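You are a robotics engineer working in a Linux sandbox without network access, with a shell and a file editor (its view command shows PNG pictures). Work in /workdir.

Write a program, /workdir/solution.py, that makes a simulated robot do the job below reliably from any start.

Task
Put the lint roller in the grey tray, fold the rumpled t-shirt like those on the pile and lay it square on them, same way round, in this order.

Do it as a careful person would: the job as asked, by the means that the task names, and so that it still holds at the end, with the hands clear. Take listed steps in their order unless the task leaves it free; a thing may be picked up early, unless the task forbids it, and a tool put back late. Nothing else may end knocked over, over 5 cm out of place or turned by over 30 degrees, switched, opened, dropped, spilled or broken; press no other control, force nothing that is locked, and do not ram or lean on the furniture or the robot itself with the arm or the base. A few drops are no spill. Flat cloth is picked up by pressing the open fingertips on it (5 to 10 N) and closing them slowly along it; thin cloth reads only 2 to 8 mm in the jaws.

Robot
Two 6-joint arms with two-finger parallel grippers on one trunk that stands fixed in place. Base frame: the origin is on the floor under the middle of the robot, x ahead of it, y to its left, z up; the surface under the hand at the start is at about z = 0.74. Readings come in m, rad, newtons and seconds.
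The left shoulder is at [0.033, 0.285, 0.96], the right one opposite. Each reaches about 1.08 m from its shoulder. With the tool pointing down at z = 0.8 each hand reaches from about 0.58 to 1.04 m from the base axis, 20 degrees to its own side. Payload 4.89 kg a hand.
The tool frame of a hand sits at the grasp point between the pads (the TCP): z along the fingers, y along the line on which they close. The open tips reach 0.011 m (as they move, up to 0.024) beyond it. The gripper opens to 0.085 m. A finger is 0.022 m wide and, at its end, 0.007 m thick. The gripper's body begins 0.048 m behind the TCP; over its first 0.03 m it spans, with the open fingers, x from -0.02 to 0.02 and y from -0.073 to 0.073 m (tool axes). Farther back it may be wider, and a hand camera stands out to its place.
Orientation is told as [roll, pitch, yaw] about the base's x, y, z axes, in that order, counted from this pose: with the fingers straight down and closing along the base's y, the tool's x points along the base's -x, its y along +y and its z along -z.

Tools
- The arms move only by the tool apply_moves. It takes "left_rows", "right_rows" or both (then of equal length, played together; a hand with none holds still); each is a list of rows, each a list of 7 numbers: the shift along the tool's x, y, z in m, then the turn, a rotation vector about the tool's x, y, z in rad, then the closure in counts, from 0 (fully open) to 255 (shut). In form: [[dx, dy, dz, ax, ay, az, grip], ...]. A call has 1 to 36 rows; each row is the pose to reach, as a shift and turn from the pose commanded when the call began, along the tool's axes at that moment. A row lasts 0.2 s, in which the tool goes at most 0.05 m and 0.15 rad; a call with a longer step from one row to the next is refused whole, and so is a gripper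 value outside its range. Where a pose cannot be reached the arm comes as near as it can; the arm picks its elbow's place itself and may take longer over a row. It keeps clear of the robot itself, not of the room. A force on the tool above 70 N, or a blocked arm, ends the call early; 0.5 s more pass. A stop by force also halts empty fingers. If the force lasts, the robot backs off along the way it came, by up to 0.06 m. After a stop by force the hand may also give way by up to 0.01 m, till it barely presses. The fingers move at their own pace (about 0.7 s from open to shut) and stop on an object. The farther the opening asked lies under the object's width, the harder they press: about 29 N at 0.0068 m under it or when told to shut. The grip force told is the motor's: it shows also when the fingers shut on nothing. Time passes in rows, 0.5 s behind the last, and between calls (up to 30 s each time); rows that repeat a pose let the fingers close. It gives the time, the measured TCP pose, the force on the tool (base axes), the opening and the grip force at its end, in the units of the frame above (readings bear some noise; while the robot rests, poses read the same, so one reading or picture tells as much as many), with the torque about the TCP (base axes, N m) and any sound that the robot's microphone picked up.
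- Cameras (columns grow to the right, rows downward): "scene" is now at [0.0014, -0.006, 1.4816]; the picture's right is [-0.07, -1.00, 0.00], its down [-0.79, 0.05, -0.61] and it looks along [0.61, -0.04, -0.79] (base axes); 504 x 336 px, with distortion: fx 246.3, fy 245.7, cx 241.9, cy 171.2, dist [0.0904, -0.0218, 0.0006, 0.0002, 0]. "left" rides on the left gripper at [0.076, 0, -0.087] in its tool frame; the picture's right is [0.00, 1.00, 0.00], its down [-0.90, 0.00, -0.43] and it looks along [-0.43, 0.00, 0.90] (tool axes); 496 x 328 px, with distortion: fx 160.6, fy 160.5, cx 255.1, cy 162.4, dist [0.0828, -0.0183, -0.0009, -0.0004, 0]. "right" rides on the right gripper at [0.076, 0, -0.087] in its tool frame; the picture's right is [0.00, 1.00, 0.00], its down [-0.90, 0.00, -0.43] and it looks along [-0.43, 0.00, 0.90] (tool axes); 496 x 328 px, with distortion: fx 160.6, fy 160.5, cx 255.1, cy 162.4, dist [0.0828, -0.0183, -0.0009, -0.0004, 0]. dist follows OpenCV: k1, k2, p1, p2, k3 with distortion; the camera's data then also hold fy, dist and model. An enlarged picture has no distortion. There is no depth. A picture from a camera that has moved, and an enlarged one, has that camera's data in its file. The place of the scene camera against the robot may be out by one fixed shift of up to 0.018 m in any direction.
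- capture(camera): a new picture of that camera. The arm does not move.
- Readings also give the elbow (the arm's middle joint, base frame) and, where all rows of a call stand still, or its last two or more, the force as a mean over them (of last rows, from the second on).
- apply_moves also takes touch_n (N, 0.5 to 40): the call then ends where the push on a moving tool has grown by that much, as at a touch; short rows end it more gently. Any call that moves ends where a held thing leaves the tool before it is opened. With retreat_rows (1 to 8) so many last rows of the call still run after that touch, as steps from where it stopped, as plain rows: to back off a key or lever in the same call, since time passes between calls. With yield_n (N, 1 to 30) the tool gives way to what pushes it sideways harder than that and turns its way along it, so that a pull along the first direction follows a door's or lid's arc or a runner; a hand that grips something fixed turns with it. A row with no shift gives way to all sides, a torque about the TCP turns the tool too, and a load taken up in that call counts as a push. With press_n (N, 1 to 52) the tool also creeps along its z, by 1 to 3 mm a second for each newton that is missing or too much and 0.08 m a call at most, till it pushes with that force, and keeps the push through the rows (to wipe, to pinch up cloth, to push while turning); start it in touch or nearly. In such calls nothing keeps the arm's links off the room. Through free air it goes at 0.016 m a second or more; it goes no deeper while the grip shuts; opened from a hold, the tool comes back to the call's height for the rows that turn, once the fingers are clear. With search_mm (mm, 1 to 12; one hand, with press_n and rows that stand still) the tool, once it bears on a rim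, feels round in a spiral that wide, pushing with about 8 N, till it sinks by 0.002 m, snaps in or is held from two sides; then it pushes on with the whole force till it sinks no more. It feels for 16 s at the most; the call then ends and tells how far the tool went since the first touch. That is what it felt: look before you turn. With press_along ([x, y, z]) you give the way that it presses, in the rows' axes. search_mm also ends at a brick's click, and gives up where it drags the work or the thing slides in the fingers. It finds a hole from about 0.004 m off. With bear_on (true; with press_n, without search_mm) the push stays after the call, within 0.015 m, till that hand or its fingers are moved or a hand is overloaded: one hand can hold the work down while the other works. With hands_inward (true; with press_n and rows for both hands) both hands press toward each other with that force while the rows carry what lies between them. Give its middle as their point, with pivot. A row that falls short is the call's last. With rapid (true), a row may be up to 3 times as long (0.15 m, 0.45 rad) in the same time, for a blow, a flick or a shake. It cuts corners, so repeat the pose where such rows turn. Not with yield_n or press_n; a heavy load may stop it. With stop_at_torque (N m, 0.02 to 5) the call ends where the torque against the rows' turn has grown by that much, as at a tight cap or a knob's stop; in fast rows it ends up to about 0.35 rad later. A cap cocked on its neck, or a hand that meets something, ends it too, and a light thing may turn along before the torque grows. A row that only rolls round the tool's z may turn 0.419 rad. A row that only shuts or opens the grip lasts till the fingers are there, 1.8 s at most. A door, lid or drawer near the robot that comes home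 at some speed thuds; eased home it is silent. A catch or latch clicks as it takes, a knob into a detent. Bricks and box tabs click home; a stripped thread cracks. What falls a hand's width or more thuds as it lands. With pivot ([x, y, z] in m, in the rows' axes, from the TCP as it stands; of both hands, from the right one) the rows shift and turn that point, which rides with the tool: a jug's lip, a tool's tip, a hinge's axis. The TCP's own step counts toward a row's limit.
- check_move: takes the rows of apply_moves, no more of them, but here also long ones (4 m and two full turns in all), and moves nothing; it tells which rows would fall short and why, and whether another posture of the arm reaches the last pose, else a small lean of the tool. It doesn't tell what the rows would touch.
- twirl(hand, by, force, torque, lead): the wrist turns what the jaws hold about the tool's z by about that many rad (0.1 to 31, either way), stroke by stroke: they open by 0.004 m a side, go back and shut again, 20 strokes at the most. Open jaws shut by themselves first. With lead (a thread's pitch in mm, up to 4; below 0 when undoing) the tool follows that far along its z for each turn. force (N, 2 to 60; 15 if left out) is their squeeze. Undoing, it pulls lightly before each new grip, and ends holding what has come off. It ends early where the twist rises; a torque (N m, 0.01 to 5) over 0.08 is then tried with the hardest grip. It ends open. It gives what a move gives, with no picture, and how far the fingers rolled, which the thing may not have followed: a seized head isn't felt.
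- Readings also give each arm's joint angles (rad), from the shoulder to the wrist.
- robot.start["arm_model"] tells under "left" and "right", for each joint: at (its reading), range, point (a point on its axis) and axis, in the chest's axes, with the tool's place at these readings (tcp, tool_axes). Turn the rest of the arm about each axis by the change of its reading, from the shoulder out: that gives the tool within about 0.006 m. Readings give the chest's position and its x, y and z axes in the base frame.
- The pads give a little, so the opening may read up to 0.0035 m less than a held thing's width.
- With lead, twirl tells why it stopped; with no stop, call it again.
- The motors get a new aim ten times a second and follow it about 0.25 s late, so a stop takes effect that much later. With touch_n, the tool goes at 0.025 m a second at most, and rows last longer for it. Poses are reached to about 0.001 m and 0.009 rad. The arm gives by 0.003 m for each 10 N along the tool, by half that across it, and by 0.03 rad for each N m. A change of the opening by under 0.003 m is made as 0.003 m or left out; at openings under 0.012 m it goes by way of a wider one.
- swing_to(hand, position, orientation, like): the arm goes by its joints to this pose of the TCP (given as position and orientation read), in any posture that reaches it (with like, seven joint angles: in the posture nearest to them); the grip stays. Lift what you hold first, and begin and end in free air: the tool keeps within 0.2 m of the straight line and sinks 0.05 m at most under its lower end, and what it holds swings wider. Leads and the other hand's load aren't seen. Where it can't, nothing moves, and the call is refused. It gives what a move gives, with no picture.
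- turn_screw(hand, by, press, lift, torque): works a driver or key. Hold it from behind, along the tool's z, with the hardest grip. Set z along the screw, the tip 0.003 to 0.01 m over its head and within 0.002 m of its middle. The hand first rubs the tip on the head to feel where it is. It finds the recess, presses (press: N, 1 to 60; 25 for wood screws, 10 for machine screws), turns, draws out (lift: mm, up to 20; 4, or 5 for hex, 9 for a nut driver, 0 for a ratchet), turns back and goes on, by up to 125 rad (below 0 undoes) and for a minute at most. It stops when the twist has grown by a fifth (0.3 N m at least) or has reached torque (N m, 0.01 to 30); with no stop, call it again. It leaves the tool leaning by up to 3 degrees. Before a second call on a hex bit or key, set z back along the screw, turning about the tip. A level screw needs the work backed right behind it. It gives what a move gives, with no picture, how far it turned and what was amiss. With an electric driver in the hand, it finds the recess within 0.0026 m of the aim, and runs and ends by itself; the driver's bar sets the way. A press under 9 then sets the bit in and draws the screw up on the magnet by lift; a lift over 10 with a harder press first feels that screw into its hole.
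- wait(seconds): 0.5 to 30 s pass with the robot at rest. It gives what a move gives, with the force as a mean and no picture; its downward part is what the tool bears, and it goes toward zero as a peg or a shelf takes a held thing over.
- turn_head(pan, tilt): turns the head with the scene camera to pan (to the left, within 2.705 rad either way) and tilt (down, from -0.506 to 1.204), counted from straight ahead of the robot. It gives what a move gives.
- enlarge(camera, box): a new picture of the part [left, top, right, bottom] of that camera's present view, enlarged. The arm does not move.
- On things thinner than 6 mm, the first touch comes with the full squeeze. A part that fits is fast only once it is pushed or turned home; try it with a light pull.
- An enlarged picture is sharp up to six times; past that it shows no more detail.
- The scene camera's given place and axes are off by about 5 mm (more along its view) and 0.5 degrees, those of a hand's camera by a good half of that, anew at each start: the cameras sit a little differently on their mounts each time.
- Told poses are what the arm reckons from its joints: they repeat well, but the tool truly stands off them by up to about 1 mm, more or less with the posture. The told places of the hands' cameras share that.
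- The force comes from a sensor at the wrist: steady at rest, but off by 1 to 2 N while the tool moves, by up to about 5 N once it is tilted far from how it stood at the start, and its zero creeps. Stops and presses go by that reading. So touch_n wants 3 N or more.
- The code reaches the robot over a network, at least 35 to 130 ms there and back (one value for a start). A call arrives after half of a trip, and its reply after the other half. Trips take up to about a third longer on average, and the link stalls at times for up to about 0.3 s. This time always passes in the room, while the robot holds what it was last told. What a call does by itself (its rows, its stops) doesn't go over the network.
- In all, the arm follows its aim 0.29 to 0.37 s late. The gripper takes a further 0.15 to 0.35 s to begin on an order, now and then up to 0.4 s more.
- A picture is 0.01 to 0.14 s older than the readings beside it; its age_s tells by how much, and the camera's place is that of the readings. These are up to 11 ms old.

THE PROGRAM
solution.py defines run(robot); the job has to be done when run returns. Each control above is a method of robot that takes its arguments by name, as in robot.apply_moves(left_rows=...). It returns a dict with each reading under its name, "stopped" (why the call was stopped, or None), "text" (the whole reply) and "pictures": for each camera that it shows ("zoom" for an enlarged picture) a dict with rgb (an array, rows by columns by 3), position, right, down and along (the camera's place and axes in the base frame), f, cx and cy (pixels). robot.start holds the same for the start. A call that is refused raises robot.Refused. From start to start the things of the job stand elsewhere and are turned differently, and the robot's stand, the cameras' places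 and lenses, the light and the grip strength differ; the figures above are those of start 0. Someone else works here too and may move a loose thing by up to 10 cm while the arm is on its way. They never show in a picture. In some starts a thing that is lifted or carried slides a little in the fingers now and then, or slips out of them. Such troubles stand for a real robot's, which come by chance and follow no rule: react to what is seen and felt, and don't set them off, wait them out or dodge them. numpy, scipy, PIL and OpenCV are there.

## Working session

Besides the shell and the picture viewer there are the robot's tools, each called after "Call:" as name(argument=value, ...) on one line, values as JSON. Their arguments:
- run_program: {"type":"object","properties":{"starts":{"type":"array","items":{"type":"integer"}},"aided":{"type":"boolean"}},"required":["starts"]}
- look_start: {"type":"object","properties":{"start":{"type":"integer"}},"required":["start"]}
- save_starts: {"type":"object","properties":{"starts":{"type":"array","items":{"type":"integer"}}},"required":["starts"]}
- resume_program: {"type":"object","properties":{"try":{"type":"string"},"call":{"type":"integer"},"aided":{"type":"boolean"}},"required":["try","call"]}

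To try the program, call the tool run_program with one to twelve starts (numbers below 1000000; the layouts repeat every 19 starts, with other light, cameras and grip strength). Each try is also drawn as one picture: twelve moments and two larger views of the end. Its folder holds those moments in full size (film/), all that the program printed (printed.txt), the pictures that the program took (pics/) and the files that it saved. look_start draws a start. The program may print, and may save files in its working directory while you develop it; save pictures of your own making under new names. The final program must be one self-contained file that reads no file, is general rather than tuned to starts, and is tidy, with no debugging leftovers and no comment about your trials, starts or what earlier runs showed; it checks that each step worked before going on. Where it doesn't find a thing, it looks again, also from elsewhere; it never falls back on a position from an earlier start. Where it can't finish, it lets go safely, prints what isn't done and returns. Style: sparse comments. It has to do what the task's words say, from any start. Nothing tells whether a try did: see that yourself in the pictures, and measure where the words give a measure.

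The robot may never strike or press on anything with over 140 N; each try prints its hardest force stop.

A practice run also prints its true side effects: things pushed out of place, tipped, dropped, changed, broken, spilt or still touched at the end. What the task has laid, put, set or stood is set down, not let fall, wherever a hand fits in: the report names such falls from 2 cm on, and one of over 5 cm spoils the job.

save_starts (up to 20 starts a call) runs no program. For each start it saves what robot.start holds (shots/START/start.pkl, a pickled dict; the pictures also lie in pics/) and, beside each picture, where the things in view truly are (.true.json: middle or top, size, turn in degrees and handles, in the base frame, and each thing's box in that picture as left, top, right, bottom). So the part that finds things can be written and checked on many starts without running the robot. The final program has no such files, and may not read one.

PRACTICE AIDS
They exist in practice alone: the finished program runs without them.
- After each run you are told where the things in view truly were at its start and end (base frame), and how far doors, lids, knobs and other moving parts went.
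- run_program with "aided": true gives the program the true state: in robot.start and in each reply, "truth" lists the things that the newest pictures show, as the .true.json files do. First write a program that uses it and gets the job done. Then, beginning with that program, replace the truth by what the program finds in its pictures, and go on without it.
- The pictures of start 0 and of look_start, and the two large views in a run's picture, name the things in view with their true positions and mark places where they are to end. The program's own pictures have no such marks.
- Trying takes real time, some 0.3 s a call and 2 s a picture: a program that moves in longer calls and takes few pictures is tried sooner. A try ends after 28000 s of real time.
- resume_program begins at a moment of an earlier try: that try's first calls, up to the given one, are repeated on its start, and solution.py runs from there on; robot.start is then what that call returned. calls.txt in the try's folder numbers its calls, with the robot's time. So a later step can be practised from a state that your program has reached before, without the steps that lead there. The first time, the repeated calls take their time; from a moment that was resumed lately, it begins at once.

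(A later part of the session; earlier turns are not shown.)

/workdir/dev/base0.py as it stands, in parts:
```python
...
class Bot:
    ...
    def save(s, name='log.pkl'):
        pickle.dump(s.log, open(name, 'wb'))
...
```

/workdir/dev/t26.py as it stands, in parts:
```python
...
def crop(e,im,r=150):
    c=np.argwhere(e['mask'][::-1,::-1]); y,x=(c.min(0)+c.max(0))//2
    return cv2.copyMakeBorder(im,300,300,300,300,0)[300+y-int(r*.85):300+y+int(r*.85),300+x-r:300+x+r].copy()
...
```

Call:
run_program(starts=[1045,1046,1047,1048,1049,1050,1051,1052,1053,1054,1055,1056], aided=false)

```text
start 1045: the program ran to its end; ended at 830 s after 448 calls; force stops 0; side effects: none; picture: runs/025_start1045/film.png
truly, at the start (base frame, m): lint roller middle [0.689, -0.331, 0.766], turned -161.0 degrees; grey tray top [0.535, 0.2, 0.744], turned 0.0 degrees; blue work t-shirt middle [0.496, -0.105, 0.781], its own corners (two of the hem, then the upper outer ends) [[0.36, -0.061, 0.742], [0.496, -0.086, 0.741], [0.41, -0.182, 0.743], [0.426, -0.026, 0.741]], the middle of its top edge [0.636, -0.114, 0.749], 13% lying open; grey tray middle [0.535, 0.2, 0.755], turned 0.0 degrees; folded blue t-shirt middle [0.617, -0.577, 0.769], turned -92.0 degrees; folded blue t-shirt middle [0.634, -0.576, 0.749], turned -95.0 degrees
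truly, at the end (base frame, m): lint roller middle [0.541, 0.199, 0.77], turned 180.0 degrees; blue work t-shirt middle [0.589, -0.587, 0.791], its own corners (two of the hem, then the upper outer ends) [[0.75, -0.54, 0.781], [0.73, -0.606, 0.788], [0.646, -0.542, 0.78], [0.626, -0.647, 0.791]], the middle of its top edge [0.766, -0.588, 0.781], 27% lying open; folded blue t-shirt middle [0.612, -0.579, 0.769], turned -92.0 degrees; folded blue t-shirt middle [0.629, -0.581, 0.749], turned -93.0 degrees

start 1046: the program ran to its end; ended at 1565 s after 824 calls; force stops 0; side effects: none; picture: runs/025_start1046/film.png
truly, at the start (base frame, m): lint roller middle [0.811, -0.42, 0.766], turned 7.0 degrees; grey tray top [0.785, 0.15, 0.744], turned 0.0 degrees; blue work t-shirt middle [0.728, -0.141, 0.781], its own corners (two of the hem, then the upper outer ends) [[0.601, -0.076, 0.742], [0.731, -0.123, 0.741], [0.63, -0.203, 0.743], [0.673, -0.052, 0.741]], the middle of its top edge [0.865, -0.174, 0.749], 13% lying open; grey tray middle [0.785, 0.15, 0.755], turned 0.0 degrees
truly, at the end (base frame, m): lint roller middle [0.78, 0.143, 0.77], turned 1.0 degrees; grey tray top [0.786, 0.148, 0.744], turned 1.0 degrees; blue work t-shirt middle [0.854, -0.126, 0.747], its own corners (two of the hem, then the upper outer ends) [[1.023, -0.523, 0.743], [0.732, -0.194, 0.742], [0.937, 0.175, 0.741], [0.558, -0.268, 0.751]], the middle of its top edge [0.693, 0.081, 0.752], 56% lying open
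Trying the shirt again: stopped in row 1 (right hand): the held thing left the tool; the commanded pose is now the measured one
Trying the shirt again: stopped in row 1 (left hand): the held thing left the tool; the commanded pose is now the measured one
Trying the shirt again: stopped in row 27 (left hand): the held thing left the tool; the commanded pose is now the measured one
Not done: the shirt is not folded on the pile (the shirt does not come to lie neatly on the pile)

start 1047: the program ran to its end; ended at 591 s after 341 calls; force stops 0; side effects: none; picture: runs/025_start1047/film.png
truly, at the start (base frame, m): lint roller middle [0.65, 0.101, 0.766], turned -21.0 degrees; grey tray top [0.635, 0.7, 0.744], turned 0.0 degrees; blue work t-shirt middle [0.643, 0.406, 0.781], its own corners (two of the hem, then the upper outer ends) [[0.533, 0.496, 0.742], [0.65, 0.423, 0.741], [0.535, 0.366, 0.743], [0.608, 0.504, 0.741]], the middle of its top edge [0.77, 0.346, 0.749], 13% lying open; folded blue t-shirt middle [0.672, -0.168, 0.769], turned -88.0 degrees; folded blue t-shirt middle [0.689, -0.162, 0.749], turned -91.0 degrees; grey tray middle [0.635, 0.7, 0.755], turned 0.0 degrees
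truly, at the end (base frame, m): lint roller middle [0.634, 0.699, 0.77], turned 0.0 degrees; grey tray top [0.636, 0.704, 0.744], turned 0.0 degrees; blue work t-shirt middle [0.655, -0.172, 0.791], its own corners (two of the hem, then the upper outer ends) [[0.778, -0.14, 0.783], [0.793, -0.224, 0.781], [0.68, -0.133, 0.78], [0.721, -0.208, 0.784]], the middle of its top edge [0.84, -0.173, 0.781], 29% lying open
Trying the shirt again: stopped in row 28 (right hand): the held thing left the tool; the commanded pose is now the measured one

start 1048: the program ran to its end; ended at 356 s after 213 calls; force stops 0; side effects: none; picture: runs/025_start1048/film.png
truly, at the start (base frame, m): lint roller middle [0.685, -0.221, 0.766], turned 8.0 degrees; grey tray top [0.585, 0.35, 0.744], turned 0.0 degrees; blue work t-shirt middle [0.539, 0.032, 0.781], its own corners (two of the hem, then the upper outer ends) [[0.415, 0.104, 0.742], [0.543, 0.05, 0.741], [0.439, -0.025, 0.743], [0.488, 0.124, 0.741]], the middle of its top edge [0.674, -0.006, 0.749], 13% lying open; grey tray middle [0.585, 0.35, 0.755], turned 0.0 degrees; folded blue t-shirt middle [0.652, -0.481, 0.769], turned -95.0 degrees; folded blue t-shirt middle [0.668, -0.484, 0.749], turned -98.0 degrees
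truly, at the end (base frame, m): lint roller middle [0.579, 0.354, 0.77], turned 0.0 degrees; grey tray top [0.586, 0.357, 0.744], turned 0.0 degrees; blue work t-shirt middle [0.628, -0.483, 0.791], its own corners (two of the hem, then the upper outer ends) [[0.8, -0.453, 0.782], [0.797, -0.537, 0.781], [0.681, -0.462, 0.78], [0.645, -0.545, 0.794]], the middle of its top edge [0.792, -0.484, 0.786], 27% lying open; folded blue t-shirt middle [0.641, -0.483, 0.769], turned -96.0 degrees; grey tray middle [0.586, 0.357, 0.755], turned 0.0 degrees; folded blue t-shirt middle [0.658, -0.49, 0.749], turned -97.0 degrees

start 1049: the program ran to its end; ended at 417 s after 241 calls; force stops 0; side effects: none; picture: runs/025_start1049/film.png
truly, at the start (base frame, m): lint roller middle [0.682, -0.289, 0.766], turned -171.0 degrees; grey tray top [0.535, 0.3, 0.744], turned 0.0 degrees; blue work t-shirt middle [0.546, -0.004, 0.781], its own corners (two of the hem, then the upper outer ends) [[0.41, 0.041, 0.742], [0.546, 0.015, 0.741], [0.459, -0.08, 0.743], [0.477, 0.076, 0.741]], the middle of its top edge [0.686, -0.014, 0.749], 13% lying open; grey tray middle [0.535, 0.3, 0.755], turned 0.0 degrees; folded blue t-shirt middle [0.551, -0.543, 0.769], turned -84.0 degrees; folded blue t-shirt middle [0.566, -0.531, 0.749], turned -86.0 degrees
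truly, at the end (base frame, m): lint roller middle [0.533, 0.292, 0.77], turned -179.0 degrees; grey tray top [0.538, 0.298, 0.744], turned 1.0 degrees; blue work t-shirt middle [0.524, -0.569, 0.794], its own corners (two of the hem, then the upper outer ends) [[0.669, -0.552, 0.781], [0.64, -0.559, 0.78], [0.538, -0.517, 0.78], [0.577, -0.612, 0.797]], the middle of its top edge [0.7, -0.55, 0.791], 27% lying open; folded blue t-shirt middle [0.551, -0.549, 0.769], turned -83.0 degrees; folded blue t-shirt middle [0.565, -0.54, 0.749], turned -85.0 degrees; grey tray middle [0.538, 0.298, 0.755], turned 1.0 degrees

start 1050: the program ran to its end; ended at 363 s after 216 calls; force stops 0; side effects: none; picture: runs/025_start1050/film.png
truly, at the start (base frame, m): lint roller middle [0.789, -0.331, 0.766], turned -22.0 degrees; grey tray top [0.635, 0.2, 0.744], turned 0.0 degrees; blue work t-shirt middle [0.665, -0.124, 0.781], its own corners (two of the hem, then the upper outer ends) [[0.56, -0.028, 0.742], [0.673, -0.108, 0.741], [0.555, -0.159, 0.743], [0.635, -0.024, 0.741]], the middle of its top edge [0.789, -0.191, 0.749], 13% lying open; grey tray middle [0.635, 0.2, 0.755], turned 0.0 degrees
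truly, at the end (base frame, m): lint roller middle [0.633, 0.193, 0.77], turned 0.0 degrees; grey tray top [0.634, 0.2, 0.744], turned 0.0 degrees; blue work t-shirt middle [0.709, -0.648, 0.79], its own corners (two of the hem, then the upper outer ends) [[0.878, -0.622, 0.781], [0.869, -0.675, 0.781], [0.737, -0.612, 0.787], [0.75, -0.705, 0.788]], the middle of its top edge [0.878, -0.65, 0.785], 27% lying open

start 1051: the program ran to its end; ended at 1568 s after 868 calls; force stops 0; side effects: none; picture: runs/025_start1051/film.png
truly, at the start (base frame, m): lint roller middle [0.5, -0.269, 0.766], turned 17.0 degrees; grey tray top [0.435, 0.3, 0.744], turned 0.0 degrees; blue work t-shirt middle [0.417, 0.006, 0.781], its own corners (two of the hem, then the upper outer ends) [[0.275, -0.008, 0.742], [0.41, 0.022, 0.741], [0.369, -0.099, 0.743], [0.322, 0.051, 0.741]], the middle of its top edge [0.549, 0.053, 0.749], 13% lying open; grey tray middle [0.435, 0.3, 0.755], turned 0.0 degrees; folded blue t-shirt middle [0.456, -0.547, 0.769], turned -83.0 degrees
truly, at the end (base frame, m): lint roller middle [0.439, 0.31, 0.77], turned 1.0 degrees; grey tray top [0.436, 0.308, 0.744], turned 0.0 degrees; blue work t-shirt middle [0.561, 0.122, 0.766], its own corners (two of the hem, then the upper outer ends) [[0.423, 0.223, 0.761], [0.479, 0.175, 0.756], [0.485, -0.065, 0.745], [0.582, 0.167, 0.741]], the middle of its top edge [0.649, 0.008, 0.755], 22% lying open; folded blue t-shirt middle [0.458, -0.553, 0.769], turned -84.0 degrees; folded blue t-shirt middle [0.472, -0.545, 0.749], turned -85.0 degrees; grey tray middle [0.436, 0.308, 0.755], turned 0.0 degrees
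Trying the shirt again: stopped in row 26 (left hand): the held thing left the tool; the commanded pose is now the measured one
Trying the shirt again: a move fell short
Trying the shirt again: a move fell short
Trying the shirt again: stopped in row 14 (left hand): the held thing left the tool; the commanded pose is now the measured one
Trying the shirt again: stopped in row 15 (left hand): the held thing left the tool; the commanded pose is now the measured one
Not done: the shirt is not folded on the pile (the shirt does not come to lie neatly on the pile)

start 1052: the program ran to its end; ended at 546 s after 311 calls; force stops 0; side effects: none; picture: runs/025_start1052/film.png
truly, at the start (base frame, m): lint roller middle [0.594, -0.213, 0.766], turned -22.0 degrees; grey tray top [0.585, 0.35, 0.744], turned 0.0 degrees; blue work t-shirt middle [0.568, 0.07, 0.781], its own corners (two of the hem, then the upper outer ends) [[0.441, 0.136, 0.742], [0.571, 0.088, 0.741], [0.47, 0.009, 0.743], [0.513, 0.16, 0.741]], the middle of its top edge [0.705, 0.038, 0.749], 13% lying open; folded blue t-shirt middle [0.679, -0.485, 0.769], turned -80.0 degrees; grey tray middle [0.585, 0.35, 0.755], turned 0.0 degrees; folded blue t-shirt middle [0.693, -0.469, 0.749], turned -83.0 degrees
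truly, at the end (base frame, m): lint roller middle [0.587, 0.341, 0.77], turned 0.0 degrees; grey tray top [0.585, 0.349, 0.744], turned 0.0 degrees; blue work t-shirt middle [0.671, -0.505, 0.79], its own corners (two of the hem, then the upper outer ends) [[0.81, -0.442, 0.787], [0.814, -0.533, 0.781], [0.705, -0.458, 0.78], [0.718, -0.541, 0.796]], the middle of its top edge [0.84, -0.47, 0.781], 29% lying open; grey tray middle [0.585, 0.349, 0.755], turned 0.0 degrees; folded blue t-shirt middle [0.684, -0.487, 0.769], turned -80.0 degrees

start 1053: the program ran to its end; ended at 473 s after 268 calls; force stops 0; side effects: none; picture: runs/025_start1053/film.png
truly, at the start (base frame, m): lint roller middle [0.515, -0.277, 0.766], turned 6.0 degrees; grey tray top [0.485, 0.25, 0.744], turned 0.0 degrees; blue work t-shirt middle [0.498, -0.065, 0.781], its own corners (two of the hem, then the upper outer ends) [[0.356, -0.074, 0.742], [0.491, -0.048, 0.741], [0.446, -0.168, 0.743], [0.404, -0.017, 0.741]], the middle of its top edge [0.632, -0.021, 0.749], 13% lying open; grey tray middle [0.485, 0.25, 0.755], turned 0.0 degrees; folded blue t-shirt middle [0.52, -0.586, 0.769], turned -94.0 degrees; folded blue t-shirt middle [0.536, -0.588, 0.749], turned -96.0 degrees
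truly, at the end (base frame, m): lint roller middle [0.477, 0.251, 0.77], turned 0.0 degrees; grey tray top [0.485, 0.254, 0.744], turned 0.0 degrees; blue work t-shirt middle [0.497, -0.581, 0.792], its own corners (two of the hem, then the upper outer ends) [[0.65, -0.545, 0.781], [0.619, -0.623, 0.792], [0.518, -0.561, 0.78], [0.524, -0.636, 0.794]], the middle of its top edge [0.658, -0.594, 0.789], 27% lying open; folded blue t-shirt middle [0.51, -0.587, 0.769], turned -94.0 degrees; folded blue t-shirt middle [0.526, -0.592, 0.749], turned -95.0 degrees; grey tray middle [0.485, 0.254, 0.755], turned 0.0 degrees

start 1054: the program ran to its end; ended at 604 s after 363 calls; force stops 0; side effects: none; picture: runs/025_start1054/film.png
truly, at the start (base frame, m): lint roller middle [0.542, 0.239, 0.766], turned -5.0 degrees; grey tray top [0.585, 0.75, 0.744], turned 0.0 degrees; blue work t-shirt middle [0.565, 0.439, 0.781], its own corners (two of the hem, then the upper outer ends) [[0.425, 0.468, 0.742], [0.563, 0.458, 0.741], [0.488, 0.353, 0.743], [0.488, 0.51, 0.741]], the middle of its top edge [0.705, 0.445, 0.749], 13% lying open; folded blue t-shirt middle [0.645, -0.085, 0.769], turned -88.0 degrees; folded blue t-shirt middle [0.662, -0.079, 0.749], turned -91.0 degrees; grey tray middle [0.585, 0.75, 0.755], turned 0.0 degrees
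truly, at the end (base frame, m): lint roller middle [0.581, 0.751, 0.77], turned 0.0 degrees; grey tray top [0.585, 0.754, 0.744], turned 0.0 degrees; blue work t-shirt middle [0.63, -0.095, 0.791], its own corners (two of the hem, then the upper outer ends) [[0.773, -0.06, 0.783], [0.784, -0.154, 0.781], [0.66, -0.04, 0.781], [0.672, -0.122, 0.794]], the middle of its top edge [0.8, -0.088, 0.783], 28% lying open; grey tray middle [0.585, 0.754, 0.755], turned 0.0 degrees

start 1055: the program ran to its end; ended at 1551 s after 815 calls; force stops 0; side effects: none; picture: runs/025_start1055/film.png
truly, at the start (base frame, m): lint roller middle [0.508, -0.277, 0.766], turned 20.0 degrees; grey tray top [0.535, 0.3, 0.744], turned 0.0 degrees; blue work t-shirt middle [0.503, 0.024, 0.781], its own corners (two of the hem, then the upper outer ends) [[0.36, 0.024, 0.742], [0.497, 0.042, 0.741], [0.445, -0.076, 0.743], [0.413, 0.078, 0.741]], the middle of its top edge [0.639, 0.059, 0.749], 13% lying open; folded blue t-shirt middle [0.572, -0.536, 0.769], turned -88.0 degrees; folded blue t-shirt middle [0.589, -0.53, 0.749], turned -91.0 degrees; grey tray middle [0.535, 0.3, 0.755], turned 0.0 degrees
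truly, at the end (base frame, m): lint roller middle [0.534, 0.301, 0.77], turned -1.0 degrees; grey tray top [0.533, 0.304, 0.744], turned -1.0 degrees; blue work t-shirt middle [0.691, 0.039, 0.751], its own corners (two of the hem, then the upper outer ends) [[0.953, -0.12, 0.746], [0.888, 0.076, 0.749], [0.61, 0.137, 0.741], [0.473, -0.135, 0.749]], the middle of its top edge [0.552, 0.04, 0.742], 58% lying open; folded blue t-shirt middle [0.571, -0.541, 0.769], turned -87.0 degrees; folded blue t-shirt middle [0.586, -0.537, 0.749], turned -89.0 degrees; grey tray middle [0.533, 0.304, 0.755], turned -1.0 degrees
The shirt does not lie neatly; folding it again.
Not done: the shirt is not folded on the pile (the shirt does not come to lie neatly on the pile)

start 1056: the program ran to its end; ended at 383 s after 218 calls; force stops 0; side effects: none; picture: runs/025_start1056/film.png
truly, at the start (base frame, m): lint roller middle [0.591, -0.345, 0.766], turned 2.0 degrees; grey tray top [0.635, 0.2, 0.744], turned 0.0 degrees; blue work t-shirt middle [0.575, -0.102, 0.781], its own corners (two of the hem, then the upper outer ends) [[0.437, -0.065, 0.742], [0.574, -0.084, 0.741], [0.492, -0.183, 0.743], [0.502, -0.027, 0.741]], the middle of its top edge [0.715, -0.105, 0.749], 13% lying open; grey tray middle [0.635, 0.2, 0.755], turned 0.0 degrees; folded blue t-shirt middle [0.653, -0.638, 0.769], turned -85.0 degrees; folded blue t-shirt middle [0.668, -0.628, 0.749], turned -88.0 degrees
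truly, at the end (base frame, m): lint roller middle [0.638, 0.191, 0.77], turned 0.0 degrees; grey tray top [0.636, 0.197, 0.744], turned 0.0 degrees; blue work t-shirt middle [0.631, -0.657, 0.791], its own corners (two of the hem, then the upper outer ends) [[0.775, -0.625, 0.781], [0.779, -0.682, 0.781], [0.67, -0.62, 0.78], [0.664, -0.672, 0.795]], the middle of its top edge [0.812, -0.641, 0.781], 28% lying open; folded blue t-shirt middle [0.657, -0.643, 0.769], turned -84.0 degrees; folded blue t-shirt middle [0.672, -0.635, 0.749], turned -86.0 degrees
```

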